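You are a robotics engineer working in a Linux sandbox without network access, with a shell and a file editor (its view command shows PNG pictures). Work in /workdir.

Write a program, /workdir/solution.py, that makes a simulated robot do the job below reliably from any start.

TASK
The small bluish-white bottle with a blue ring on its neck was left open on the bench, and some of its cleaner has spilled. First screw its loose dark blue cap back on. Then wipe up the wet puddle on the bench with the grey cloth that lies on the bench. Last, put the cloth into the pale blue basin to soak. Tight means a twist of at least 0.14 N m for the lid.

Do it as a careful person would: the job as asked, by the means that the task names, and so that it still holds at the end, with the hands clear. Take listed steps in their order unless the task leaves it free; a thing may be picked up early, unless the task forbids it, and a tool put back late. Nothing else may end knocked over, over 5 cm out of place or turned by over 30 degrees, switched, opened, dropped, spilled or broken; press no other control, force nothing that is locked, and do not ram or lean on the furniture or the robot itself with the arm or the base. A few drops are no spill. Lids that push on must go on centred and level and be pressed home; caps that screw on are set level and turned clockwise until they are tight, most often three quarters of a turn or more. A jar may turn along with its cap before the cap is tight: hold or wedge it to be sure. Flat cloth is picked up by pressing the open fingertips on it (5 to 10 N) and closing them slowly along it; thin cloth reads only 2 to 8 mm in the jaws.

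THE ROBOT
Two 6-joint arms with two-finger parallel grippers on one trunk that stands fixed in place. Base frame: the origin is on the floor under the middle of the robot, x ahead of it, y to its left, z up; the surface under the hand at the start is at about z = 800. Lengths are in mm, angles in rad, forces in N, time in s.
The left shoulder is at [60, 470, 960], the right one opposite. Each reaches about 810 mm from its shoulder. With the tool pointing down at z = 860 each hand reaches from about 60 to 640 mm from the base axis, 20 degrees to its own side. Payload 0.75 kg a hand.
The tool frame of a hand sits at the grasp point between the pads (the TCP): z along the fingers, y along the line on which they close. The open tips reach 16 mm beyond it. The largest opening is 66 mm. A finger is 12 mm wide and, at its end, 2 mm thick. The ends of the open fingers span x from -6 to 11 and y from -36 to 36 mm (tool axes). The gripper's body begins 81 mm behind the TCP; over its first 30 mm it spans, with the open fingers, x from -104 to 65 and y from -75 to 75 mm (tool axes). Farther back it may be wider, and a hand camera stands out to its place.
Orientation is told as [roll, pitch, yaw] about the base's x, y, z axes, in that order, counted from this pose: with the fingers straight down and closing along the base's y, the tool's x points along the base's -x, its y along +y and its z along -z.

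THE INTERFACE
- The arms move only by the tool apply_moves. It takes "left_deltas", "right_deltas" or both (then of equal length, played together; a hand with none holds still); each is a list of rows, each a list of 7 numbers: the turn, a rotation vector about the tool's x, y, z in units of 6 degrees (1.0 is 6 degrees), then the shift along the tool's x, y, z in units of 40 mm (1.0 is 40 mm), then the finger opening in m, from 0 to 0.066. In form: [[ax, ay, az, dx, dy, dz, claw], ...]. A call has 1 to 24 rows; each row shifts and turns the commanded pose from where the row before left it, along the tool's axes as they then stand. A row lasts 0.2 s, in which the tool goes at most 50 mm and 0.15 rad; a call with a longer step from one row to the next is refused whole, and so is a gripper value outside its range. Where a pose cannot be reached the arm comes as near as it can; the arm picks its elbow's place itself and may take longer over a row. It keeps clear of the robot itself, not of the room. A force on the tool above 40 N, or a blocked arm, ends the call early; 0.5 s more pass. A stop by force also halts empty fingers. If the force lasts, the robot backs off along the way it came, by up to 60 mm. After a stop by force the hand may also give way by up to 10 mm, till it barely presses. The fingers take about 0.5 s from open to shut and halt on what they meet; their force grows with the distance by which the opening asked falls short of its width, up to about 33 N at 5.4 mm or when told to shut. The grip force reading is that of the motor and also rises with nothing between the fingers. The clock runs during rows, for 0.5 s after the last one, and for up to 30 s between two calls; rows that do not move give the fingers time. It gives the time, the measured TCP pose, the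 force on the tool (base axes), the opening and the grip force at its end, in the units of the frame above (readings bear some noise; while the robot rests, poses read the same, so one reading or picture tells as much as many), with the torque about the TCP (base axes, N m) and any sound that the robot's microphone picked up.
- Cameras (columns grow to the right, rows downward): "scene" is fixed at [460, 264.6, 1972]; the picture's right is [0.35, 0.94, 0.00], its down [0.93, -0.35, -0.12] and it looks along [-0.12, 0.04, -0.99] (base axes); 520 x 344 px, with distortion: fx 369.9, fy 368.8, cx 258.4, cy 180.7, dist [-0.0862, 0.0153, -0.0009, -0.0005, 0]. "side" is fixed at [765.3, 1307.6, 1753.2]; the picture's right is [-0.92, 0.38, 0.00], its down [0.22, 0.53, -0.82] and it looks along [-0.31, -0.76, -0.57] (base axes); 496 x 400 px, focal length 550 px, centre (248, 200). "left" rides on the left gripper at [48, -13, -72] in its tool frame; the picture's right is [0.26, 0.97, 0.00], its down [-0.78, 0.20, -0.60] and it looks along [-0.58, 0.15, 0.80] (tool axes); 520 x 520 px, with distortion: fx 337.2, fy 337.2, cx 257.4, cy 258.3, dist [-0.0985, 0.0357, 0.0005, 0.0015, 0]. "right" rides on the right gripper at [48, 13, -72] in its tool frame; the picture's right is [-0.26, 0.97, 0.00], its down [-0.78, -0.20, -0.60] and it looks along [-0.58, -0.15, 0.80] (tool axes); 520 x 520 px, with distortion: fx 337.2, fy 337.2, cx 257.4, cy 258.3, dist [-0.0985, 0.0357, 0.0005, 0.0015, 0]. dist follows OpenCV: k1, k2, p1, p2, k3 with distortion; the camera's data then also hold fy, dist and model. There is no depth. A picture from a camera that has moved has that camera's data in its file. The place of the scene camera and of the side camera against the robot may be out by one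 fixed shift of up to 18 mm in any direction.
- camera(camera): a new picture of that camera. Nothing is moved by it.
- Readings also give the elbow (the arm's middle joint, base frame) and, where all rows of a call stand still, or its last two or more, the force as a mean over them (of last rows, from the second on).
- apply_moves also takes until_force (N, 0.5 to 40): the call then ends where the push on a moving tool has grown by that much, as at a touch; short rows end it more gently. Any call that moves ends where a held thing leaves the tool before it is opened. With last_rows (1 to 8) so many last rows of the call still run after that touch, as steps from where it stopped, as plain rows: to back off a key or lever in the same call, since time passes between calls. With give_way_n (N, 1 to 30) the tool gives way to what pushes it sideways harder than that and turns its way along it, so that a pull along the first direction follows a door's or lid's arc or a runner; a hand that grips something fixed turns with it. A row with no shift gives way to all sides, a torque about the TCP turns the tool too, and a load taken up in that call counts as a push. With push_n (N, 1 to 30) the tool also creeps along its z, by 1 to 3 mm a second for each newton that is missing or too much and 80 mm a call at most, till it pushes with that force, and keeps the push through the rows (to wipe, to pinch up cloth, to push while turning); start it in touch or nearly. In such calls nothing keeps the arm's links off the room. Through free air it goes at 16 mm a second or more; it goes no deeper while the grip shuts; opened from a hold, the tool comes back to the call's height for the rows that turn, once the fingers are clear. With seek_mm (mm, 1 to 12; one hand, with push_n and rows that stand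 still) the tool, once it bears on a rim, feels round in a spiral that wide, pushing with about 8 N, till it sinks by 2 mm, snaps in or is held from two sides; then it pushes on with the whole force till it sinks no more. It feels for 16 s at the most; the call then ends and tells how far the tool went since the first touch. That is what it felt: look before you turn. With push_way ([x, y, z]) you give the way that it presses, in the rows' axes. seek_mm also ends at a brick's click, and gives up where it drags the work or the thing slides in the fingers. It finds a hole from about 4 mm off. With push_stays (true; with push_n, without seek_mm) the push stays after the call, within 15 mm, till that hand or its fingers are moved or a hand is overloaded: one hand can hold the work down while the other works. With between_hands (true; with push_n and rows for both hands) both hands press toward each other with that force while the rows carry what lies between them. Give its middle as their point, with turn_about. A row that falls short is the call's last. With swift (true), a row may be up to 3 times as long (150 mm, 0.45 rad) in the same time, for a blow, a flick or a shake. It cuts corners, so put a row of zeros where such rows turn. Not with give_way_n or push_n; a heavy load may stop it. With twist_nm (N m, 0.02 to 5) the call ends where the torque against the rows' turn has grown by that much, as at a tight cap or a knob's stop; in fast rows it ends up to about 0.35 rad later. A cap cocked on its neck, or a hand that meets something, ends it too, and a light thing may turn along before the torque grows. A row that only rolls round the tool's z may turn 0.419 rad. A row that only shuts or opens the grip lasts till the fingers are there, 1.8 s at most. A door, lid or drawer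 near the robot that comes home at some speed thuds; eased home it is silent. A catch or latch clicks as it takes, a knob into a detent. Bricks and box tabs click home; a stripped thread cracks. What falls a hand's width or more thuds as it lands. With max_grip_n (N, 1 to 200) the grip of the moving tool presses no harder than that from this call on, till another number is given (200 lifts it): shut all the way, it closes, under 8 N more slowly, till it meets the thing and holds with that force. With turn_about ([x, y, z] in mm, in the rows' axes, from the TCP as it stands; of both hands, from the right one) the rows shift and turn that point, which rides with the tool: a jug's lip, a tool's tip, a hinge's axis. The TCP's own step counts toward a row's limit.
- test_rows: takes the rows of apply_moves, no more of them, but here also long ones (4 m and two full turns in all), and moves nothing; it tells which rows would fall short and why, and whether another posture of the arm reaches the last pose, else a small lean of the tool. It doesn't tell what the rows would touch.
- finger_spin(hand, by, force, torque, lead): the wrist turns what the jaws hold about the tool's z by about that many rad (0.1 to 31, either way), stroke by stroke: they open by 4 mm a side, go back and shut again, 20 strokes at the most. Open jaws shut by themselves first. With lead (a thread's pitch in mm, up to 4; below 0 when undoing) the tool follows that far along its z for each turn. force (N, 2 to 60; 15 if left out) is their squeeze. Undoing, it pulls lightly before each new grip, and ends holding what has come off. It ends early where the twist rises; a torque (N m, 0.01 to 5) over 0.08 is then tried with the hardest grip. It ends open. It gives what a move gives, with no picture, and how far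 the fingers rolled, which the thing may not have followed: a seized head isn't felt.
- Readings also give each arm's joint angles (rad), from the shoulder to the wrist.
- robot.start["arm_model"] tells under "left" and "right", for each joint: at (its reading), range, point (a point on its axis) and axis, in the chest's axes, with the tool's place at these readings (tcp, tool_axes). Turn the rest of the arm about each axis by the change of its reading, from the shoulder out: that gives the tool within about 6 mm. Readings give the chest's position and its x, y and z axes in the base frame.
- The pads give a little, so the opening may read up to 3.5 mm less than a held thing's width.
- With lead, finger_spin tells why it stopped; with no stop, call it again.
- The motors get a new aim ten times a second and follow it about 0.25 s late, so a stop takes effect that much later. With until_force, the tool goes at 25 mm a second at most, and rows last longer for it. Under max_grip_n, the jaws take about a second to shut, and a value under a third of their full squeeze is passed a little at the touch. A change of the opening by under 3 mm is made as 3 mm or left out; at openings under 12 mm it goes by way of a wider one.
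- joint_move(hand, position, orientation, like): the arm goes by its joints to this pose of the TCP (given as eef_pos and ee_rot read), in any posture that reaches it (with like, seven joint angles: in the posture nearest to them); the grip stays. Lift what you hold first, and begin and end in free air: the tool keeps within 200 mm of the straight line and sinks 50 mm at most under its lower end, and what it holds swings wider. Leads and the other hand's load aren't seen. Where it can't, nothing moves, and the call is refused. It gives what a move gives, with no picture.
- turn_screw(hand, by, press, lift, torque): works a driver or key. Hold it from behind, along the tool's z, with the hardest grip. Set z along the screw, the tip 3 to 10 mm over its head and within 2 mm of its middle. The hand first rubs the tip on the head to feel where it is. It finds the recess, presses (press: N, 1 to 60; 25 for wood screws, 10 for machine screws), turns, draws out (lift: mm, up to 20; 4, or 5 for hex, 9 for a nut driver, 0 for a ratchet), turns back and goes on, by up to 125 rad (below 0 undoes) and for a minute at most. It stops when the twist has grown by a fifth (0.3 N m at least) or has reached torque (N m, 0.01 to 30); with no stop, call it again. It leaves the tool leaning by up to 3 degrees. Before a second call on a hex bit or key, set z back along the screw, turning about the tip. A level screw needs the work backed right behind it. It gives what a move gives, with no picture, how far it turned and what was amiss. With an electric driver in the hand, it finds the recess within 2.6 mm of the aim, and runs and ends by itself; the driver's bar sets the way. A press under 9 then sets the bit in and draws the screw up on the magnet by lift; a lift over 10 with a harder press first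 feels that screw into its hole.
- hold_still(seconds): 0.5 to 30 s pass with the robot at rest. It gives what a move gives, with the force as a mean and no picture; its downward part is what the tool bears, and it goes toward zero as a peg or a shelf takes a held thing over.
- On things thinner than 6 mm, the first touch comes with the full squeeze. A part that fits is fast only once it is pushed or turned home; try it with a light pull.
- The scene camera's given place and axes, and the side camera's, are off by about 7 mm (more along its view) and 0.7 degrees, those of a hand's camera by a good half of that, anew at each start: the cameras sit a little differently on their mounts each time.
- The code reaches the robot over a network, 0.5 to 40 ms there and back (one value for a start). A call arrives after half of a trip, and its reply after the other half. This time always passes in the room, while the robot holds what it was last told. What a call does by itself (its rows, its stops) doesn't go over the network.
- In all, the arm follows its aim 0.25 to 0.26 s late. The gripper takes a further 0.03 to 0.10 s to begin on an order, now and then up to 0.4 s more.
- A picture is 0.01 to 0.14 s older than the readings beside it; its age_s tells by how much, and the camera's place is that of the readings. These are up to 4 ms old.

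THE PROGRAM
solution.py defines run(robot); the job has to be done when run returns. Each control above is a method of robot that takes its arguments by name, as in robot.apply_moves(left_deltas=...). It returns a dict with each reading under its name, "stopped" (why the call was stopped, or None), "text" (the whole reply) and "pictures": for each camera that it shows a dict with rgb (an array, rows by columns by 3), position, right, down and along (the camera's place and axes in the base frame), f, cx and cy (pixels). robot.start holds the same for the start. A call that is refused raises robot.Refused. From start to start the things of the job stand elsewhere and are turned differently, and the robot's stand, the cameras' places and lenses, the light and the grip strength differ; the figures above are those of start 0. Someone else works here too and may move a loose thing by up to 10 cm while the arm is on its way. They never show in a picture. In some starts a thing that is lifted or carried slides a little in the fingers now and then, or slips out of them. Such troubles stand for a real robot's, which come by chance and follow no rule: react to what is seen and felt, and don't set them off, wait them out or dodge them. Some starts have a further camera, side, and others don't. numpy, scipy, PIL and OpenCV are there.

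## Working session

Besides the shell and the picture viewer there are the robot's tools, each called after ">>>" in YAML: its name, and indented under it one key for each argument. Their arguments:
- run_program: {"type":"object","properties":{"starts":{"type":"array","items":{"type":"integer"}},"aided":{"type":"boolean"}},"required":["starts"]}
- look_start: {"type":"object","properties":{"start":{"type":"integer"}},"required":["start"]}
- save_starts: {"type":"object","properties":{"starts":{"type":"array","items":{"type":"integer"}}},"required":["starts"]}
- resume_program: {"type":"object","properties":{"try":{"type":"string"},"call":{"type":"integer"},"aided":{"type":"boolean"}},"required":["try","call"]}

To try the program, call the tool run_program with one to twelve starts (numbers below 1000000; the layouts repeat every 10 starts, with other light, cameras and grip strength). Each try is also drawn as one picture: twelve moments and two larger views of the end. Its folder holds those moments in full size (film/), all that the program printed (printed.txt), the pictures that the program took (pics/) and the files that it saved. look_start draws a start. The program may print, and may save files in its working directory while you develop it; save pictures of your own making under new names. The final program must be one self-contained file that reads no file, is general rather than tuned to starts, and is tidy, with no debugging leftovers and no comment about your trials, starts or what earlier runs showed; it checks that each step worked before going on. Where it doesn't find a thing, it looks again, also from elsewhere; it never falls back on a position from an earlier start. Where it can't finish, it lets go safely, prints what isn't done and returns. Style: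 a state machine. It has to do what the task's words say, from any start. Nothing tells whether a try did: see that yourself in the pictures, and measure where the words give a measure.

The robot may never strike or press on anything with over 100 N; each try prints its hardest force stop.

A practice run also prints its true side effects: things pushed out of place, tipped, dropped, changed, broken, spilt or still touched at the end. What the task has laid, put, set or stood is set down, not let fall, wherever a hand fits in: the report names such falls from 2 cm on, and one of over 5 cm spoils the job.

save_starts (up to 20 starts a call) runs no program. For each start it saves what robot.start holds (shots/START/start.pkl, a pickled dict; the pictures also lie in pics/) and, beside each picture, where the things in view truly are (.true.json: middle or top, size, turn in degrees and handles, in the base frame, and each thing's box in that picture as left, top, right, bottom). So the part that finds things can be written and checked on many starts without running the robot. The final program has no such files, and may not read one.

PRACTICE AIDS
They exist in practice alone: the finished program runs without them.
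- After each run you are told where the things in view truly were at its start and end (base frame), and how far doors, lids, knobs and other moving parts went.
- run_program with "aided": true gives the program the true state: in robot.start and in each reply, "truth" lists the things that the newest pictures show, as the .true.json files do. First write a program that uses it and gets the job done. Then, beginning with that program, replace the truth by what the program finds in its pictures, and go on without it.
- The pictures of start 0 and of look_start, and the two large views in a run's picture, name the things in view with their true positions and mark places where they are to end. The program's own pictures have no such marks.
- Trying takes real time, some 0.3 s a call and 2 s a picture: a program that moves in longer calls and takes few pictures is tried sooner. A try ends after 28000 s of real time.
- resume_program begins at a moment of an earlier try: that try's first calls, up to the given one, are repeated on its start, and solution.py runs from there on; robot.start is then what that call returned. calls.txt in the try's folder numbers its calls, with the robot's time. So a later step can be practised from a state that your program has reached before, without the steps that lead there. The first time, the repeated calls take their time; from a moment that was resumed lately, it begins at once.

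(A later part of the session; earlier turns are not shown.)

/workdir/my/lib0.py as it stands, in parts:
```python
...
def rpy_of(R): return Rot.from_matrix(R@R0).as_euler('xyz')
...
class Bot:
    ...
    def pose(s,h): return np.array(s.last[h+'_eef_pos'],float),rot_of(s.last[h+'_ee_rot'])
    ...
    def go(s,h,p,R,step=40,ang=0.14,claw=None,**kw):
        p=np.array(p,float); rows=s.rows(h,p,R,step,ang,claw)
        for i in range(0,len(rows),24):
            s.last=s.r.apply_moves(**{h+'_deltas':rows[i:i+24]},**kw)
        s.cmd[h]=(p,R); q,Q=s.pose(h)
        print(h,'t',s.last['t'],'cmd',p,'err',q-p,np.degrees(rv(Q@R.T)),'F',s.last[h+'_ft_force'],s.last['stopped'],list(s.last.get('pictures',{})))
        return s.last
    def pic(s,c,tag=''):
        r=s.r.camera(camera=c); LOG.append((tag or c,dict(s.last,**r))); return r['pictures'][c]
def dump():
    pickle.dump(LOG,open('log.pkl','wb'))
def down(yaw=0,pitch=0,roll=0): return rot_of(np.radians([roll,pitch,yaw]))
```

>>> run_program:
  starts: [0]
  aided: true

```text
start 0: the program ran to its end; ended at 28 s after 33 calls; force stops 0; side effects: none; picture: runs/002_start0/film.png
truly, at the start (base frame, mm): tile wash bottle middle [286.0, 29.0, 891.0], turned -147.0 degrees; square grey cloth middle [519.0, -43.0, 818.0], its own corners [[547.0, 30.0, 803.0], [478.0, -51.0, 803.0], [532.0, -192.0, 803.0], [433.0, -22.0, 804.0]], 33% lying open; pale blue basin middle [469.0, 518.0, 866.0], turned -17.0 degrees; lid middle [310.0, 170.0, 814.0], turned -90.0 degrees
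truly, at the end (base frame, mm): tile wash bottle middle [286.0, 29.0, 891.0], turned -147.0 degrees; square grey cloth middle [519.0, -43.0, 818.0], its own corners [[547.0, 30.0, 803.0], [478.0, -51.0, 803.0], [532.0, -192.0, 803.0], [433.0, -22.0, 804.0]], 33% lying open; pale blue basin middle [469.0, 518.0, 866.0], turned -17.0 degrees; lid middle [310.0, 170.0, 814.0], turned -90.0 degrees
9  0.47] F [-5.3, 9.7, -3.8] None []
left t 15.6 cmd [ 286.   29. 1050.] err [1.1 0.5 0.2] [ 0.29 -0.3   0.42] F [-9.6, 21.8, -10.9] None []
left t 17.7 cmd [ 286.   29. 1050.] err [ 1.3 -0.1  0.1] [ 0.29 -0.4   0.44] F [-2.5, 4.7, -0.9] None []
left t 20.7 cmd [ 286.   29. 1050.] err [ 1.1 -0.1 -1.9] [ 0.4  -0.29 -0.3 ] F [-1.7, 7.2, -3.8] None []
left t 23.6 cmd [ 300.  300. 1050.] err [ 2.9 -3.7 -4.4] [ 0.52  0.51 -0.69] F [12.0, -8.1, 3.4] None []
right hand would fall short: row 1 (row 1: joint 6 at its end (1 is at the shoulder); short by 69.0 mm and 0.489 rad; another posture of the arm reaches the last pose)
right t 26.5 cmd [ 224.12 -107.64 1000.  ] err [ 23.98 -58.76  40.6 ] [-14.13  24.08 -15.7 ] F [3.9, 0.3, 3.6] None []
t: 26.5
left_eef_pos: [302.2, 298.6, 1045.1]
left_ee_rot: [0.01, 0.01, -0.007]
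left_ft_force: [9.5, -8.0, 2.9]
left_ft_torque: [0.07, 0.04, -0.02]
left_opening: 66.0
left_grasp_force: 0.1
left_joint angles: [0.618, -0.194, 0.0, 1.834, -0.002, 1.517, 0.609]
left_elbow: [59.9, 470.0, 1266.0]
right_eef_pos: [248.1, -166.4, 1040.6]
right_ee_rot: [0.475, -1.085, 0.391]
right_ft_force: [3.9, 0.3, 3.6]
right_ft_torque: [0.1, 0.21, 0.29]
right_opening: 66.0
right_grasp_force: 0.0
right_joint angles: [1.117, -0.51, 0.0, 2.52, -1.587, 0.182, 1.908]
right_elbow: [18.9, -555.1, 1250.8]
right hand out of reach, approached as far as the arm can: row 10 (row 10: the arm can't take that pose from this posture; short by 5.0 mm and 0.035 rad)
right joints allow a turn about the tool's z of: [1.222, -4.887]
chest position: [0.2, 0.1, 960.0]
chest axes: [[1.0, 0.0, 0.0], [0.0, 1.0, 0.0], [0.0, 0.0, 1.0]]
right t 27.7 cmd [236.49 -80.31 920.  ] err [ -7.99 -80.69  36.5 ] [-14.33  24.3  -15.92] F [1.7, 1.0, 8.2] None []
t: 27.7
left_eef_pos: [302.1, 298.7, 1045.1]
left_ee_rot: [0.01, 0.01, -0.007]
left_ft_force: [9.0, -6.7, 3.0]
left_ft_torque: [0.07, 0.06, -0.03]
left_opening: 66.0
left_grasp_force: 0.1
left_joint angles: [0.616, -0.195, 0.0, 1.836, -0.002, 1.517, 0.609]
left_elbow: [59.9, 470.0, 1266.0]
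right_eef_pos: [228.5, -161.0, 956.5]
right_ee_rot: [0.471, -1.08, 0.391]
right_ft_force: [1.7, 1.0, 8.2]
right_ft_torque: [-0.13, 0.25, 0.05]
right_opening: 66.0
right_grasp_force: 0.1
right_joint angles: [1.234, -0.272, 0.0, 2.691, -2.48, 0.483, 2.913]
right_elbow: [52.1, -492.1, 1265.0]
right joints allow a turn about the tool's z of: [0.0, -5.934]
chest position: [0.2, 0.1, 960.0]
chest axes: [[1.0, 0.0, 0.0], [0.0, 1.0, 0.0], [0.0, 0.0, 1.0]]
```

```bash
cd /workdir; ls runs/002_start0 runs/002_start0/pics | head -70 | tr '\n' ' '; head -c 5000 runs/002_start0/printed.txt | tail -c 3800
```

```text
runs/002_start0: calls.txt film film.png log.pkl pics printed.txt solution.py  runs/002_start0/pics: 000_left.json 000_left.png 000_right.json 000_right.png 000_scene.json 000_scene.png 000_side.json 000_side.png 007_left.json 007_left.png 009_left.json 009_left.png 011_left.json 011_left.png 012_scene.json 012_scene.png 013_side.json 013_side.png 015_left.json 015_left.png 017_left.json 017_left.png 019_left.json 019_left.png 022_left.json 022_left.png 024_left.json 024_left.png 026_left.json 026_left.png 033_right.json 033_right.png 035_right.json 035_right.png 036_side.json 036_side.png 037_scene.json 037_scene.png 002]
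right_ft_force: [10.0, 8.3, 8.2]
right_ft_torque: [-0.23, 0.24, -0.04]
right_opening: 66.0
right_grasp_force: 0.1
right_joint angles: [0.618, -0.202, 0.0, 1.66, 0.007, 1.689, 0.62]
right_elbow: [58.1, -471.0, 1266.0]
right joints allow a turn about the tool's z of: [2.443, -3.665]
chest position: [0.2, 0.1, 960.0]
chest axes: [[1.0, 0.0, 0.0], [0.0, 1.0, 0.0], [0.0, 0.0, 1.0]]
['stopped', 'text', 't', 'left_eef_pos', 'left_ee_rot', 'left_ft_force', 'left_ft_torque', 'left_opening', 'left_grasp_force', 'left_joint angles', 'left_elbow', 'right_eef_pos', 'right_ee_rot', 'right_ft_force', 'right_ft_torque', 'right_opening', 'right_grasp_force', 'right_joint angles', 'right_elbow', "right joints allow a turn about the tool's z of", 'chest position', 'chest axes', 'truth', 'pictures'] 1.3739409446716309
right t 2.8 cmd [ 300. -300. 1100.] err [-0.5 -0.2 -0.5] [ 0.12  0.52 -0.17] F [10.7, 8.9, 8.3] None []
right t 3.5 cmd [ 300. -300. 1100.] err [-0.6 -0.3 -0.6] [ 0.12  0.52 -0.17] F [9.9, 8.4, 7.4] None []
right t 4.2 cmd [ 300. -300. 1100.] err [-0.6 -0.4 -0.6] [ 0.12  0.52 -0.17] F [9.5, 7.5, 7.3] None []
left t 5.5 cmd [ 310.  170. 1050.] err [-1.5  2.9  2.7] [-0.   -0.06 -0.17] F [-5.0, 8.1, -1.5] None []
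taken
left t 6.7 cmd [310. 170. 950.] err [ 0.  -1.6  8.1] [-0.4  -0.52 -0.17] F [0.7, -1.6, 5.4] None []
left t 7.7 cmd [310. 170. 880.] err [ 1.  -2.4  7.2] [-0.4  -0.52 -0.17] F [1.0, -1.7, 5.6] None []
left t 8.7 cmd [310. 170. 950.] err [ -1.6   1.  -12. ] [ 1.38  0.86 -0.07] F [0.1, -0.7, -9.0] None []
left t 9.8 cmd [ 310.  170. 1050.] err [ -1.3  -0.8 -13.8] [ 1.38  0.97 -0.18] F [2.0, 0.0, -7.3] None []
left t 11.2 cmd [ 286.   29. 1050.] err [-0.3  2.8  1.8] [ 0.06 -0.29 -0.29] F [-11.1, 20.9, -11.3] None []
left t 13.3 cmd [ 286.   29. 1050.] err [0.8 0.5 0.7] [ 0.24 -0.19  0.47] F [-5.3, 9.7, -3.8] None []
left t 15.6 cmd [ 286.   29. 1050.] err [1.1 0.5 0.2] [ 0.29 -0.3   0.42] F [-9.6, 21.8, -10.9] None []
left t 17.7 cmd [ 286.   29. 1050.] err [ 1.3 -0.1  0.1] [ 0.29 -0.4   0.44] F [-2.5, 4.7, -0.9] None []
left t 20.7 cmd [ 286.   29. 1050.] err [ 1.1 -0.1 -1.9] [ 0.4  -0.29 -0.3 ] F [-1.7, 7.2, -3.8] None []
left t 23.6 cmd [ 300.  300. 1050.] err [ 2.9 -3.7 -4.4] [ 0.52  0.51 -0.69] F [12.0, -8.1, 3.4] None []
right hand would fall short: row 1 (row 1: joint 6 at its end (1 is at the shoulder); short by 69.0 mm and 0.489 rad; another posture of the arm reaches the last pose)
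right t 26.5 cmd [ 224.12 -107.64 1000.  ] err [ 23.98 -58.76  40.6 ] [-14.13  24.08 -15.7 ] F [3.9, 0.3, 3.6] None []
t: 26.5
left_eef_pos: [302.2, 298.6, 1045.1]
left_ee_rot: [0.01, 0.01, -0.007]
left_ft_force: [9.5, -8.0, 2.9]
left_ft_torque: [0.07, 0.04, -0.02]
left_opening: 66.0
left_grasp_force: 0.1
left_joint angles: [0.618, -0.194, 0.0, 1.834, -0.002, 1.517, 0.609]
left_elbow: [59.9, 470.0, 1266.0]
right_eef_pos: [248.1, -166.4, 1040.6]
right_ee_rot: [0.475, -1.085, 0.391]
right_ft_force: [3.9, 0.3, 3.6]
right_ft_torque: [0.1, 0.21, 0.29]
right_opening: 66.0
right_grasp_force: 0.0
right_joint angles: [1.117, -0.51, 0.0, 2.52, -1.587, 0.182, 1.908]
right_elbow: [18.9, -555.1, 1250.8]
right hand out of reach, approached as far as the arm can: row 10 (row 10: the arm can't take that pose from this posture; short by 5.0 mm and 0.035 rad)
right joints allow a turn about the tool's z of: [1.222, -4.887]
chest position: [0.2, 0.1, 960.0]
chest axes: [[1.0, 0.0, 0.0], [0.0, 1.0, 0.0], [0.0, 0.0, 1.0]]
right t 27.7 cmd [236.49 -80.31 920.  ] err [ -7.99 -80.69  36.5 ] [-14.33  24.3  -15.92] F [1.7, 1.0, 8.2] None []
t: 27.7
left_eef_pos: [302.1, 298.7, 1045.1]
left_ee_rot: [0.01, 0.01, -0.007]
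left_ft_force: [9.0, -6.7, 3.0]
left_ft_torque: [0.07, 0.06, -0.03]
left_opening: 66.0
left_grasp_force: 0.1
left_joint angles: [0.616, -0.195, 0.
```

```bash
cd /workdir; cat > my/m.py <<'E'
import sys,cv2,numpy as np,os
# usage: m.py out cols size files...
out,cols,sz=sys.argv[1],int(sys.argv[2]),int(sys.argv[3]); ims=[]
for f in sys.argv[4:]:
    crop=None
    if ':' in f: f,c=f.split(':'); crop=list(map(int,c.split(',')))
    im=cv2.imread(f)
    if crop: im=im[crop[1]:crop[3],crop[0]:crop[2]]
    k=sz/max(im.shape[:2]); im=cv2.resize(im,None,fx=k,fy=k,interpolation=cv2.INTER_CUBIC if k>1 else cv2.INTER_AREA)
    c=np.zeros((sz,sz,3),np.uint8); c[:im.shape[0],:im.shape[1]]=im[:sz,:sz]
    cv2.putText(c,os.path.basename(f)[:-4],(3,14),0,0.45,(0,0,255),1); ims.append(c)
while len(ims)%cols: ims.append(np.zeros((sz,sz,3),np.uint8))
cv2.imwrite(out,np.vstack([np.hstack(ims[i:i+cols]) for i in range(0,len(ims),cols)]))
E
P=runs/002_start0/pics; python3 my/m.py my/a.png 3 520 $P/007_left.png $P/011_left.png $P/019_left.png $P/024_left.png $P/035_right.png $P/036_side.png
```

```text
(no output)
```

View /workdir/my/a.png

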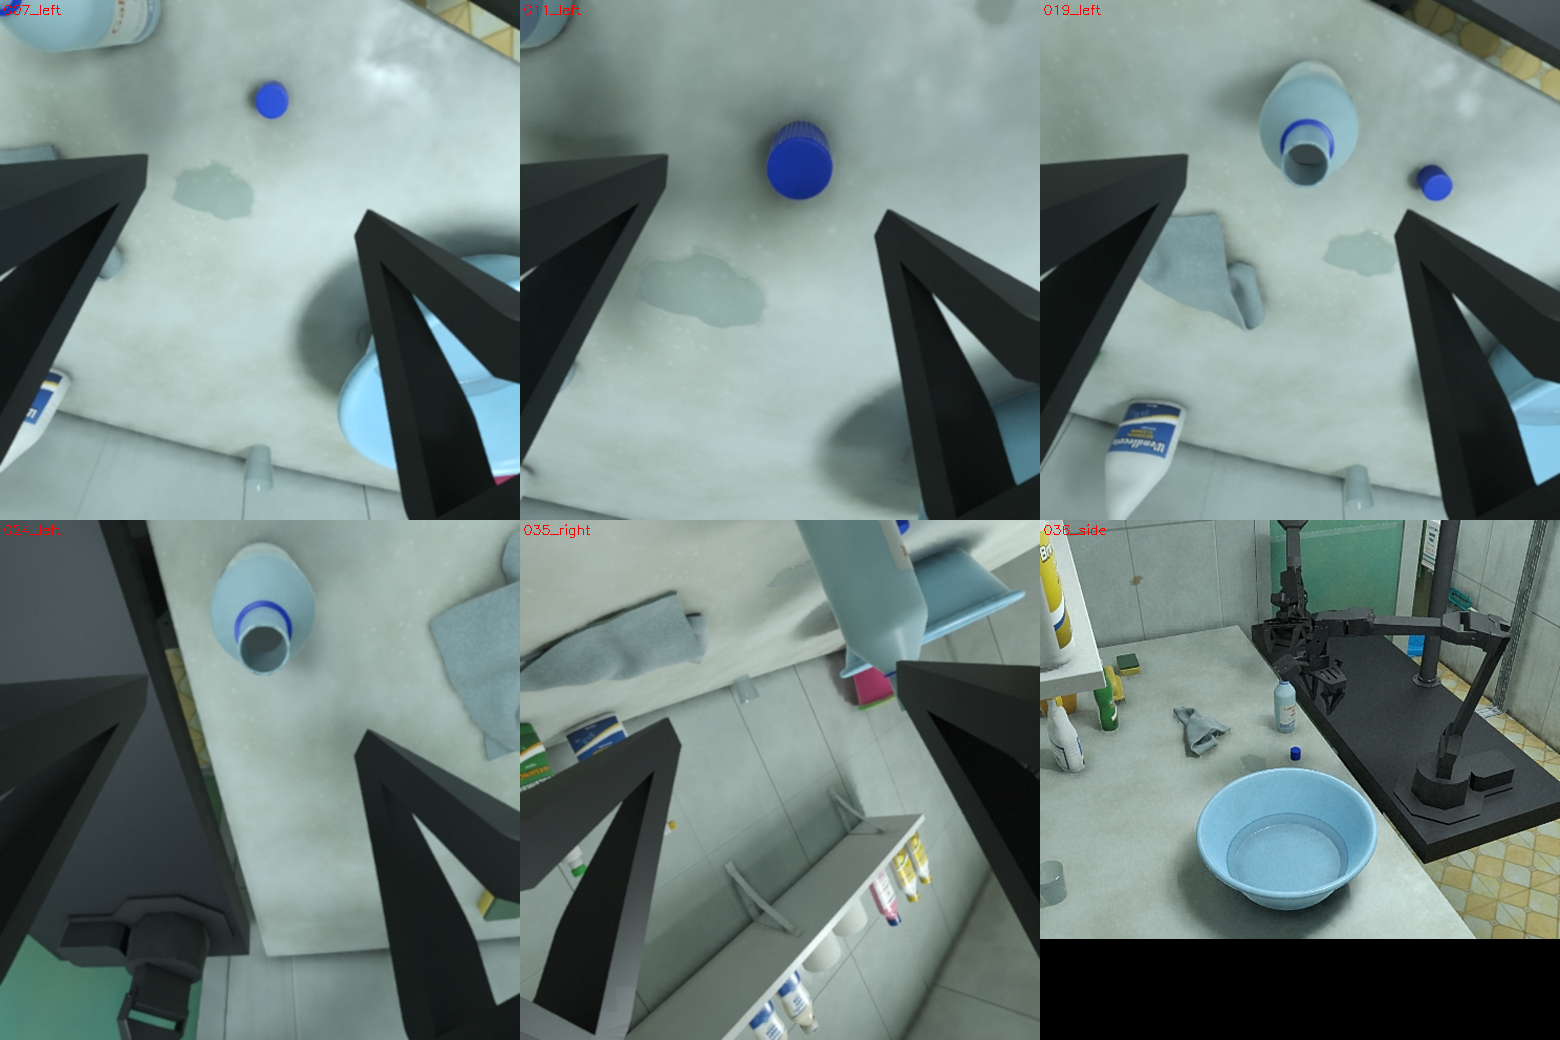

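```bash
cd /workdir; cat > my/cam.py <<'E'
import pickle,json,numpy as np,cv2
from scipy.spatial.transform import Rotation as Rot
np.set_printoptions(precision=2, suppress=True, linewidth=160)
R0=np.diag([-1.,1,-1])
def rot_of(rpy): return Rot.from_euler('xyz',rpy).as_matrix()@R0
def rv(R): return Rot.from_matrix(R).as_rotvec()
def rm(v): return Rot.from_rotvec(v).as_matrix()
def K(p): return np.array([[p['f'],0,p['cx']],[0,p.get('fy',p['f']),p['cy']],[0,0,1.]]),np.array(p.get('dist',np.zeros(5)),float)
def Rc(p):
    R=np.array([p['right'],p['down'],p['along']],float); u,s,v=np.linalg.svd(R); return u@v
def proj(p,X,R=None,c=None):
    R=Rc(p) if R is None else R; c=np.array(p['position']) if c is None else c
    Y=(np.atleast_2d(X)-c)@R.T; k,d=K(p)
    return cv2.projectPoints(Y.astype(float),np.zeros(3),np.zeros(3),k,d)[0].reshape(-1,2)
E
cat > my/a1.py <<'E'
from cam import *
L=pickle.load(open('runs/002_start0/log.pkl','rb'))
def cyl(c,r,z0,z1):
    a=np.linspace(0,6.3,60); return np.vstack([np.c_[c[0]+r*np.cos(a),c[1]+r*np.sin(a),np.full(60,z)] for z in(z0,z1)])
for tag,r in L:
    for c,p in r['pictures'].items():
        if tag!='start' and c!=tag: continue
        if c not in('left',): continue
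        R=rot_of(r[c+'_ee_rot']); t=np.array(r[c+'_eef_pos'])
        print(tag,t,R.T@(p['position']-t),(Rc(p)@R).ravel())
        tr=r['truth']
        if isinstance(tr,dict): tr=tr.get(c,tr)
        for th in tr:
            if th['name']=='lid':
                q=proj(p,cyl([310,170],14,800,828)); print('    ',th.get('box',th),q.min(0),q.max(0))
print(L[2][1]['truth'])
E
PYTHONPATH=my python3 my/a1.py
```

```text
Traceback (most recent call last):
  File "/workdir/my/a1.py", line 1, in <module>
    from cam import *
  File "/workdir/my/cam.py", line 1, in <module>
    import pickle,json,numpy as np,cv2
ModuleNotFoundError: No module named 'cv2'
```

```bash
cd /workdir; echo $PYTHONPATH; python3 my/a1.py
```

```text
start [ 303.8  287.8 1146.1] [ 48.1  -12.54 -71.83] [ 0.26  0.97 -0.   -0.78  0.2  -0.6  -0.58  0.15  0.8 ]
     {'name': 'lid', 'centre': [310.0, 170.0, 814.0], 'size': [28.0, 28.0, 28.0], 'yaw': -90.0, 'tilt': 0, 'foot_top_z': [800.0, 828.0]} [128.5   35.43] [162.21  67.17]
left [ 308.5  172.9 1052.7] [ 48.19 -12.74 -71.75] [ 0.26  0.97  0.   -0.78  0.2  -0.6  -0.58  0.15  0.8 ]
     {'name': 'lid', 'centre': [310.0, 170.0, 814.0], 'size': [28.0, 28.0, 28.0], 'yaw': -90.0, 'tilt': 0, 'foot_top_z': [800.0, 828.0]} [236.63  67.44] [271.03 108.21]
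left [310.  168.4 958.1] [ 48.22 -12.45 -71.55] [ 0.26  0.97  0.   -0.78  0.21 -0.6  -0.58  0.15  0.8 ]
     {'name': 'lid', 'centre': [310.0, 170.0, 814.0], 'size': [28.0, 28.0, 28.0], 'yaw': -90.0, 'tilt': 0, 'foot_top_z': [800.0, 828.0]} [237.72  84.28] [286.24 142.37]
left [311.  167.6 887.2] [ 48.12 -12.55 -71.45] [ 0.26  0.97  0.   -0.78  0.21 -0.6  -0.58  0.15  0.8 ]
     {'name': 'lid', 'centre': [310.0, 170.0, 814.0], 'size': [28.0, 28.0, 28.0], 'yaw': -90.0, 'tilt': 0, 'foot_top_z': [800.0, 828.0]} [230.07 109.34] [299.98 193.59]
left [308.4 171.  938. ] [ 48.17 -12.42 -72.1 ] [ 0.25  0.97  0.   -0.78  0.2  -0.59 -0.58  0.15  0.8 ]
     {'name': 'lid', 'centre': [310.0, 170.0, 814.0], 'size': [28.0, 28.0, 28.0], 'yaw': -90.0, 'tilt': 0, 'foot_top_z': [800.0, 828.0]} [222.57  96.15] [275.12 158.86]
left [ 308.7  169.2 1036.2] [ 48.19 -12.51 -72.31] [ 0.26  0.97 -0.   -0.78  0.2  -0.6  -0.58  0.15  0.8 ]
     {'name': 'lid', 'centre': [310.0, 170.0, 814.0], 'size': [28.0, 28.0, 28.0], 'yaw': -90.0, 'tilt': 0, 'foot_top_z': [800.0, 828.0]} [232.38  74.47] [268.32 116.93]
left [ 285.7   31.8 1051.8] [ 48.08 -12.77 -72.25] [ 0.26  0.97 -0.   -0.78  0.2  -0.6  -0.58  0.15  0.8 ]
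     {'name': 'lid', 'centre': [310.0, 170.0, 814.0], 'size': [28.0, 28.0, 28.0], 'yaw': -90.0, 'tilt': 0, 'foot_top_z': [800.0, 828.0]} [372.95 134.54] [412.06 173.32]
left [ 286.8   29.5 1050.7] [ 48.28 -12.63 -71.97] [ 0.26  0.97  0.   -0.78  0.21 -0.6  -0.58  0.15  0.8 ]
     {'name': 'lid', 'centre': [310.0, 170.0, 814.0], 'size': [28.0, 28.0, 28.0], 'yaw': -90.0, 'tilt': 0, 'foot_top_z': [800.0, 828.0]} [390.32 -61.98] [445.8   -6.38]
left [ 287.1   29.5 1050.2] [ 47.99 -12.43 -71.99] [ 0.25  0.97  0.   -0.78  0.2  -0.6  -0.58  0.15  0.8 ]
     {'name': 'lid', 'centre': [310.0, 170.0, 814.0], 'size': [28.0, 28.0, 28.0], 'yaw': -90.0, 'tilt': 0, 'foot_top_z': [800.0, 828.0]} [ 208.71 -222.96] [ 257.42 -115.36]
left [ 287.3   28.9 1050.1] [ 48.1 -12.5 -71.8] [ 0.26  0.97 -0.   -0.78  0.2  -0.6  -0.58  0.15  0.8 ]
     {'name': 'lid', 'centre': [310.0, 170.0, 814.0], 'size': [28.0, 28.0, 28.0], 'yaw': -90.0, 'tilt': 0, 'foot_top_z': [800.0, 828.0]} [ 61.48 -13.35] [113.8   32.68]
[{'name': 'tile wash bottle', 'centre': [286.0, 29.0, 891.0], 'size': [60.0, 60.0, 183.0], 'yaw': -147.0, 'tilt': 0, 'foot_top_z': [800.0, 983.0]}, {'name': 'square grey cloth', 'centre': [519.0, -43.0, 818.0], 'corners': [[565.0, -179.0, 806.0], [561.0, 70.0, 822.0], [488.0, 36.0, 806.0], [532.0, -192.0, 803.0]], 'top_z': 846.0, 'own_corners': [[547.0, 30.0, 803.0], [478.0, -51.0, 803.0], [532.0, -192.0, 803.0], [433.0, -22.0, 804.0]], 'lies_open': 0.33}, {'name': 'pale blue basin', 'centre': [469.0, 518.0, 866.0], 'size': [371.0, 371.0, 131.0], 'yaw': -17.0, 'tilt': 0, 'foot_top_z': [800.0, 931.0]}, {'name': 'lid', 'centre': [310.0, 170.0, 814.0], 'size': [28.0, 28.0, 28.0], 'yaw': -90.0, 'tilt': 0, 'foot_top_z': [800.0, 828.0]}]
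```

```bash
cd /workdir; cat > my/a2.py <<'E'
from cam import *
S=[0,1,2,4,5,6,7,8,9,10,11,12,14,15,16,17,18,19]
out=[]
for h in('left','right'):
    c=np.full((1040,1040,3),255,np.uint8)
    for s in S:
        d=pickle.load(open(f'shots/{s}/start.pkl','rb')); p=d['pictures'][h]
        R=rot_of(d[h+'_ee_rot']); t=np.array(d[h+'_eef_pos'])
        if h=='left' and s<12: print(s,p['rgb'].shape,p['f'],p['cx'],p['cy'],p['dist'],R.T@(p['position']-t),(Rc(p)@R)[2],d[h+'_opening'])
        g=cv2.resize(cv2.cvtColor(p['rgb'],cv2.COLOR_RGB2GRAY),None,fx=2,fy=2)
        m=(g<70).astype(np.uint8)
        cs,_=cv2.findContours(m,cv2.RETR_LIST,cv2.CHAIN_APPROX_NONE)
        cv2.drawContours(c,[k for k in cs if len(k)>300],-1,[int(x) for x in np.random.randint(0,200,3)],1)
    out.append(c[200:700,100:940])
cv2.imwrite('my/a.png',np.vstack(out))
E
python3 my/a2.py
```

```text
0 (520, 520, 3) 337.2 257.4 258.3 [-0.1   0.04  0.    0.    0.  ] [ 48.1  -12.54 -71.83] [-0.58  0.15  0.8 ] 66.0
1 (520, 520, 3) 337.2 257.4 258.3 [-0.1   0.04  0.    0.    0.  ] [ 48.09 -12.51 -71.77] [-0.58  0.15  0.8 ] 65.9
2 (520, 520, 3) 337.2 257.4 258.3 [-0.1   0.04  0.    0.    0.  ] [ 47.98 -12.59 -71.86] [-0.58  0.15  0.8 ] 66.1
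4 (520, 520, 3) 337.2 257.4 258.3 [-0.1   0.04  0.    0.    0.  ] [ 48.18 -12.39 -71.85] [-0.58  0.15  0.8 ] 66.0
5 (520, 520, 3) 337.2 257.4 258.3 [-0.1   0.04  0.    0.    0.  ] [ 48.13 -12.59 -71.95] [-0.57  0.15  0.8 ] 66.0
6 (520, 520, 3) 337.2 257.4 258.3 [-0.1   0.04  0.    0.    0.  ] [ 45.86 -12.02 -68.63] [-0.58  0.15  0.8 ] 66.0
7 (520, 520, 3) 337.2 257.4 258.3 [-0.1   0.04  0.    0.    0.  ] [ 47.98 -12.59 -71.96] [-0.58  0.15  0.8 ] 66.0
8 (520, 520, 3) 337.2 257.4 258.3 [-0.1   0.04  0.    0.    0.  ] [ 48.2  -12.45 -72.08] [-0.58  0.15  0.8 ] 66.0
9 (520, 520, 3) 337.2 257.4 258.3 [-0.1   0.04  0.    0.    0.  ] [ 48.38 -12.69 -71.95] [-0.58  0.15  0.8 ] 66.0
10 (520, 520, 3) 337.2 257.4 258.3 [-0.1   0.04  0.    0.    0.  ] [ 48.16 -12.34 -71.82] [-0.58  0.15  0.8 ] 66.0
11 (520, 520, 3) 337.2 257.4 258.3 [-0.1   0.04  0.    0.    0.  ] [ 48.42 -12.54 -71.83] [-0.57  0.15  0.8 ] 65.9
```

View /workdir/my/a.png

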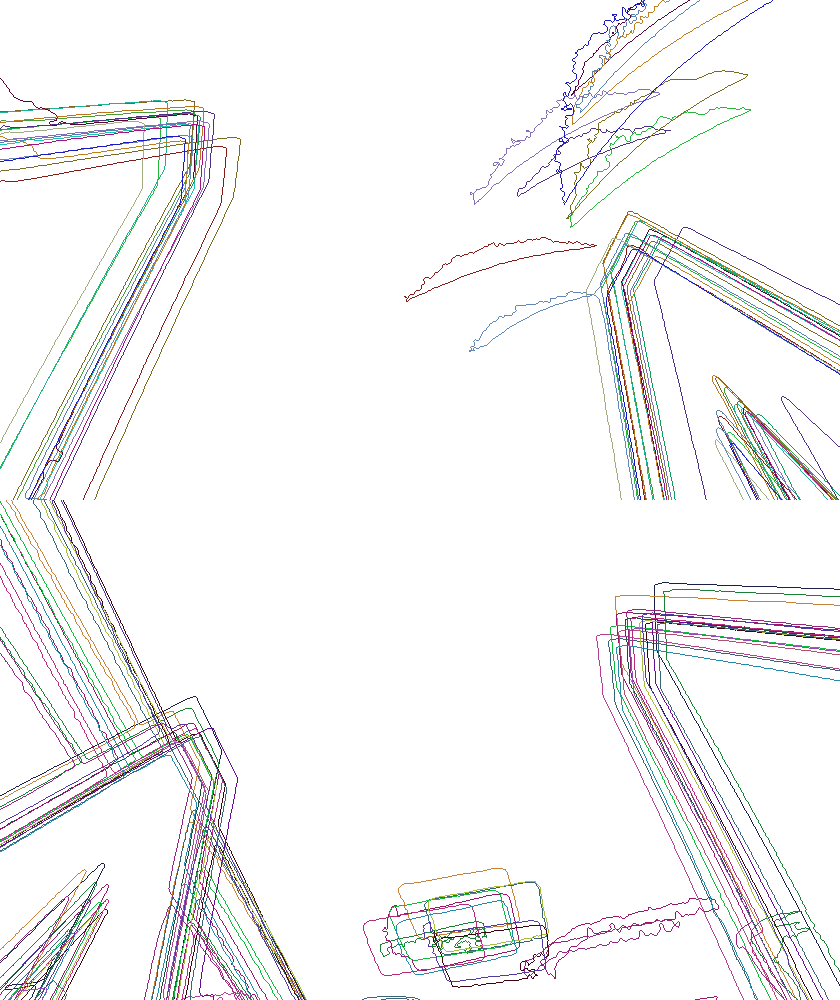

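```bash
cd /workdir; cat >> my/lib0.py <<'E'
class Kin:
    def __init__(s,start,h):
        m=start['arm_model'][h]; s.at=np.array(m['at']); s.rng=np.array(m['range']); o=np.array([0,0,960.])
        s.pt=np.array(m['point'])+o; s.ax=np.array(m['axis']); s.tcp=np.array(m['tcp'])+o
        u,_,v=np.linalg.svd(np.array(m['tool_axes']).T); s.R=u@v
    def fk(s,q,jac=False):
        R=np.eye(3); t=np.zeros(3); P=[];A=[]
        for i in range(7):
            P.append(R@s.pt[i]+t); A.append(R@s.ax[i])
            Q=rm(s.ax[i]*(q[i]-s.at[i])); t=t+R@(s.pt[i]-Q@s.pt[i]); R=R@Q
        p=R@s.tcp+t
        if jac: return p,R@s.R,np.array([np.r_[np.cross(a,p-c),a*200] for a,c in zip(A,P)]).T
        return p,R@s.R
    def ik(s,p,R,q):
        q=np.array(q,float)
        for _ in range(60):
            a,B,J=s.fk(q,True); e=np.r_[p-a,200*rv(R@B.T)]
            if np.linalg.norm(e)<0.05: break
            d=J.T@np.linalg.solve(J@J.T+25*np.eye(6),e); q=np.clip(q+d*min(1,0.4/abs(d).max()),s.rng[:,0],s.rng[:,1])
        return q,np.linalg.norm(e)
def side(az,pitch):
    d=np.array([np.cos(az),np.sin(az),0.]); z=d*np.cos(pitch)-np.array([0,0,np.sin(pitch)]); y=np.cross([0,0,1.],d)
    return np.stack([np.cross(y,z),y,z],1)
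def jmove(b,h,p,R,q0):
    q,e=Kin(b.r.start,h).ik(np.array(p,float),R,q0)
    b.last=b.r.joint_move(hand=h,position=[float(x) for x in p],orientation=[float(x) for x in rpy_of(R)],like=[float(x) for x in q])
    b.cmd[h]=(np.array(p,float),R); a,B=b.pose(h); print('jm',q,e,a-p,np.degrees(rv(B@R.T)),b.last[h+'_joint angles'],b.last['t'])
def settle(b,h,p,R,n=3,tol=0.7):
    p=np.array(p,float)
    for i in range(n):
        a,B=b.pose(h); c,C=b.cmd[h]
        if np.linalg.norm(p-a)<tol: break
        b.go(h,c+(p-a),rm(rv(R@B.T))@C)
def Kc(p): return np.array([[p['f'],0,p['cx']],[0,p.get('fy',p['f']),p['cy']],[0,0,1.]]),np.array(p.get('dist',np.zeros(5)),float)
def Rc(p):
    u,s,v=np.linalg.svd(np.array([p['right'],p['down'],p['along']],float)); return u@v
E
cat > my/e2.py <<'E'
def run(robot):
    b=Bot(robot)
    b.go('right',[250,-250,1100],down())
    az=np.arctan2(29+470,286-60); R=side(az,0.1); B=np.array([286,29,900.])
    jmove(b,'right',B-R[:,2]*130+[0,0,60],R,[az,-0.3,0,2.6,0,-1,0])
    b.go('right',B-R[:,2]*130,R); b.pic('right')
    b.go('right',B-R[:,2]*90+[0,0,-20],R); b.pic('right')
    b.go('right',B-R[:,2]*50,R); b.pic('right'); b.pic('side'); b.pic('scene')
    b.go('right',B-R[:,2]*130,R)
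    b.go('right',B-R[:,2]*130+[0,0,60],R); b.pic('right')
    R2=side(az,0.6); b.go('right',B-R2[:,2]*130+[0,0,80],R2); b.pic('right')
    b.go('right',[250,-50,1100],R2,claw=0.03); b.pic('right')
    b.go('right',[250,-50,1100],R2,claw=0.0); b.go('right',[250,-50,1100],R2,claw=0.0); b.pic('right')
    b.go('right',[250,-50,1100],R2,claw=0.066)
    for yaw in (-20,-65,-110,-155,-200):
        b.go('left',[350,150,1020],down(yaw)); b.pic('right')
    b.pic('side'); b.pic('scene')
    dump()
E
cat my/lib0.py my/e2.py > solution.py
```

```text
(no output)
```

>>> run_program:
  starts: [0]
  aided: true

```text
start 0: the program ran to its end; ended at 25 s after 33 calls; force stops 0; side effects: none; picture: runs/003_start0/film.png
truly, at the start (base frame, mm): tile wash bottle middle [286.0, 29.0, 891.0], turned -147.0 degrees; square grey cloth middle [519.0, -43.0, 818.0], its own corners [[547.0, 30.0, 803.0], [478.0, -51.0, 803.0], [532.0, -192.0, 803.0], [433.0, -22.0, 804.0]], 33% lying open; pale blue basin middle [469.0, 518.0, 866.0], turned -17.0 degrees; lid middle [310.0, 170.0, 814.0], turned -90.0 degrees
truly, at the end (base frame, mm): tile wash bottle middle [286.0, 29.0, 891.0], turned -147.0 degrees; square grey cloth middle [519.0, -43.0, 818.0], its own corners [[547.0, 30.0, 803.0], [478.0, -51.0, 803.0], [532.0, -192.0, 803.0], [433.0, -22.0, 804.0]], 33% lying open; pale blue basin middle [469.0, 518.0, 866.0], turned -17.0 degrees; lid middle [310.0, 170.0, 814.0], turned -90.0 degrees
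right t 1.9 cmd [ 250. -250. 1100.] err [0.9 2.2 0.2] [-0.17  0.29 -0.11] F [7.5, 10.4, 8.2] None []
jm [ 1.15  0.06  0.    2.59  0.   -0.97 -0.  ] 0.001391906383348933 [ 1.67  0.43 -1.48] [-0.21  0.58 -0.11] [1.141, 0.058, 0.0, 2.583, -0.003, -0.96, 0.009] 5.6
right t 6.5 cmd [232.63 -88.83 912.98] err [-0.33 -0.17 -0.38] [-0.45  0.61  0.07] F [-0.7, 1.5, 6.8] None []
right t 7.4 cmd [249.05 -52.57 888.99] err [-1.05 -4.43 -2.79] [-0.58  0.35 -0.03] F [-4.8, -8.5, 7.5] None []
right t 8.4 cmd [265.47 -16.32 904.99] err [-1.87 -4.98 -8.79] [-1.06  0.55 -0.03] F [-2.7, -10.0, 2.1] None []
right t 9.6 cmd [232.63 -88.83 912.98] err [ -0.53   0.13 -13.38] [-1.66  0.88  0.08] F [3.9, 9.3, -11.1] None []
right t 10.5 cmd [232.63 -88.83 972.98] err [ -1.43  -1.67 -12.18] [-1.34  0.63 -0.09] F [5.1, 6.6, -9.9] None []
right t 11.9 cmd [ 241.73  -68.74 1053.4 ] err [ -1.23  -3.46 -19.9 ] [-1.84  0.76 -0.01] F [1.0, -1.1, -8.5] None []
right t 12.8 cmd [ 250.  -50. 1100.] err [-0.9 -4.2 -7.8] [-0.69  0.39 -0.05] F [-3.8, -11.3, -5.9] None []
right t 13.8 cmd [ 250.  -50. 1100.] err [-0.4 -3.7 -5.7] [-0.64  0.36 -0.17] F [-4.0, -10.5, -5.9] None []
right t 14.5 cmd [ 250.  -50. 1100.] err [-0.4 -3.6 -5.5] [-0.64  0.36 -0.17] F [-2.2, -7.8, -3.8] None []
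right t 16.5 cmd [ 250.  -50. 1100.] err [-0.4 -3.1 -5.3] [-0.52  0.35 -0.18] F [-1.2, -0.9, -1.6] None []
left t 18.0 cmd [ 350.  150. 1020.] err [-1.8  3.2  0.7] [0.33 0.06 0.29] F [-11.7, 11.9, -5.7] None []
left t 19.7 cmd [ 350.  150. 1020.] err [-0.5  1.2  0.3] [ 0.15 -0.05  0.37] F [-7.4, 7.9, -2.1] None []
left t 21.5 cmd [ 350.  150. 1020.] err [0.3 0.8 0.7] [ 0.03 -0.25  0.56] F [0.6, -0.7, 4.2] None []
left t 23.3 cmd [ 350.  150. 1020.] err [0.1 0.7 0.7] [ 0.07 -0.16  0.19] F [-5.2, 4.6, -1.9] None []
left t 25.1 cmd [ 350.  150. 1020.] err [0.1 0.8 0.7] [ 0.16 -0.24  0.26] F [0.1, -0.6, 3.4] None []
```

```bash
cd /workdir; P=runs/003_start0/pics; ls $P/*right.png | tr '\n' ' '; F=($(ls $P/*right.png)); python3 my/m.py my/a.png 4 400 ${F[1]} ${F[2]} ${F[3]} ${F[4]} ${F[5]} ${F[7]} ${F[8]} ${F[9]} ${F[10]} ${F[11]} ${F[12]} $(ls $P/*side.png | sed -n 2p):150,0,450,300
```

```text
runs/003_start0/pics/000_right.png runs/003_start0/pics/005_right.png runs/003_start0/pics/007_right.png runs/003_start0/pics/009_right.png runs/003_start0/pics/014_right.png runs/003_start0/pics/016_right.png runs/003_start0/pics/018_right.png runs/003_start0/pics/022_right.png runs/003_start0/pics/025_right.png runs/003_start0/pics/028_right.png runs/003_start0/pics/030_right.png runs/003_start0/pics/032_right.png runs/003_start0/pics/035_right.png 
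```

View /workdir/my/a.png

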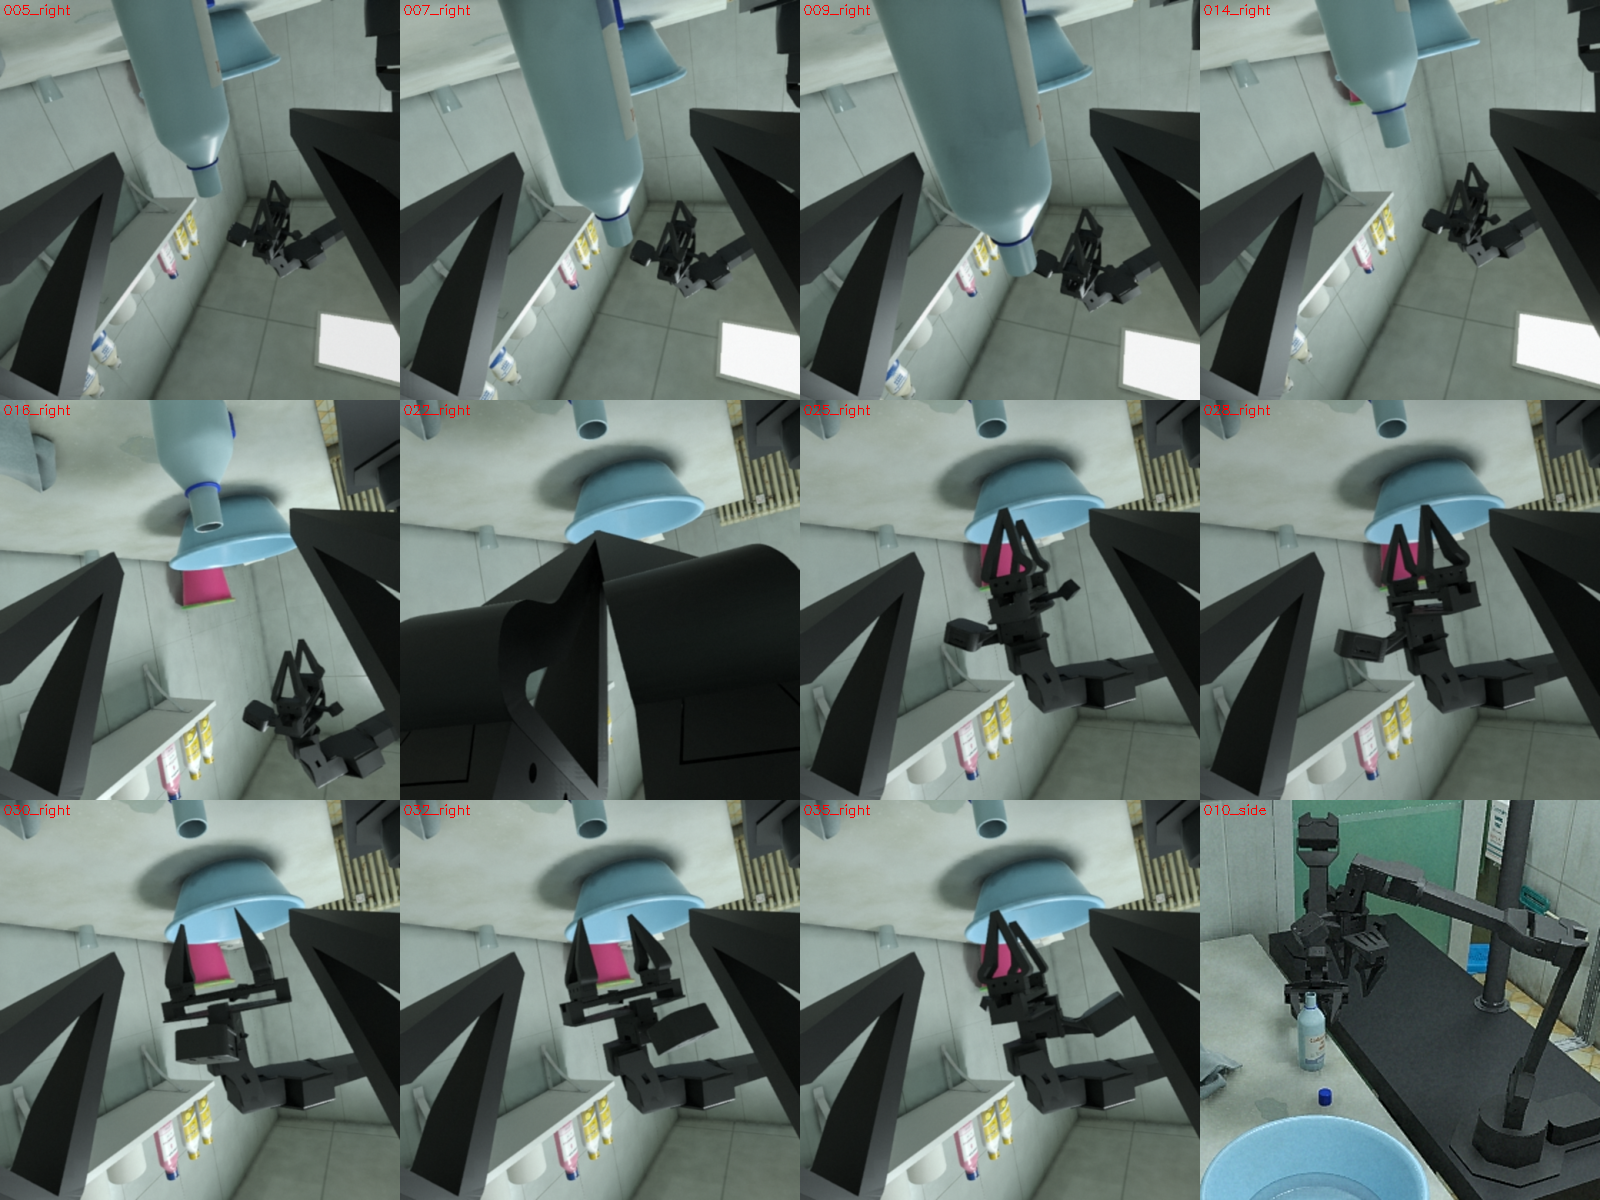

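```bash
cd /workdir; P=runs/003_start0/pics; Q=runs/002_start0/pics; python3 my/m.py my/a.png 3 520 $P/014_right.png:150,0,350,200 $P/016_right.png:160,0,360,200 $Q/019_left.png:190,45,350,205 $P/025_right.png:170,120,410,360 $P/030_right.png:180,120,420,360  $P/018_right.png:130,110,390,370
```

```text
(no output)
```

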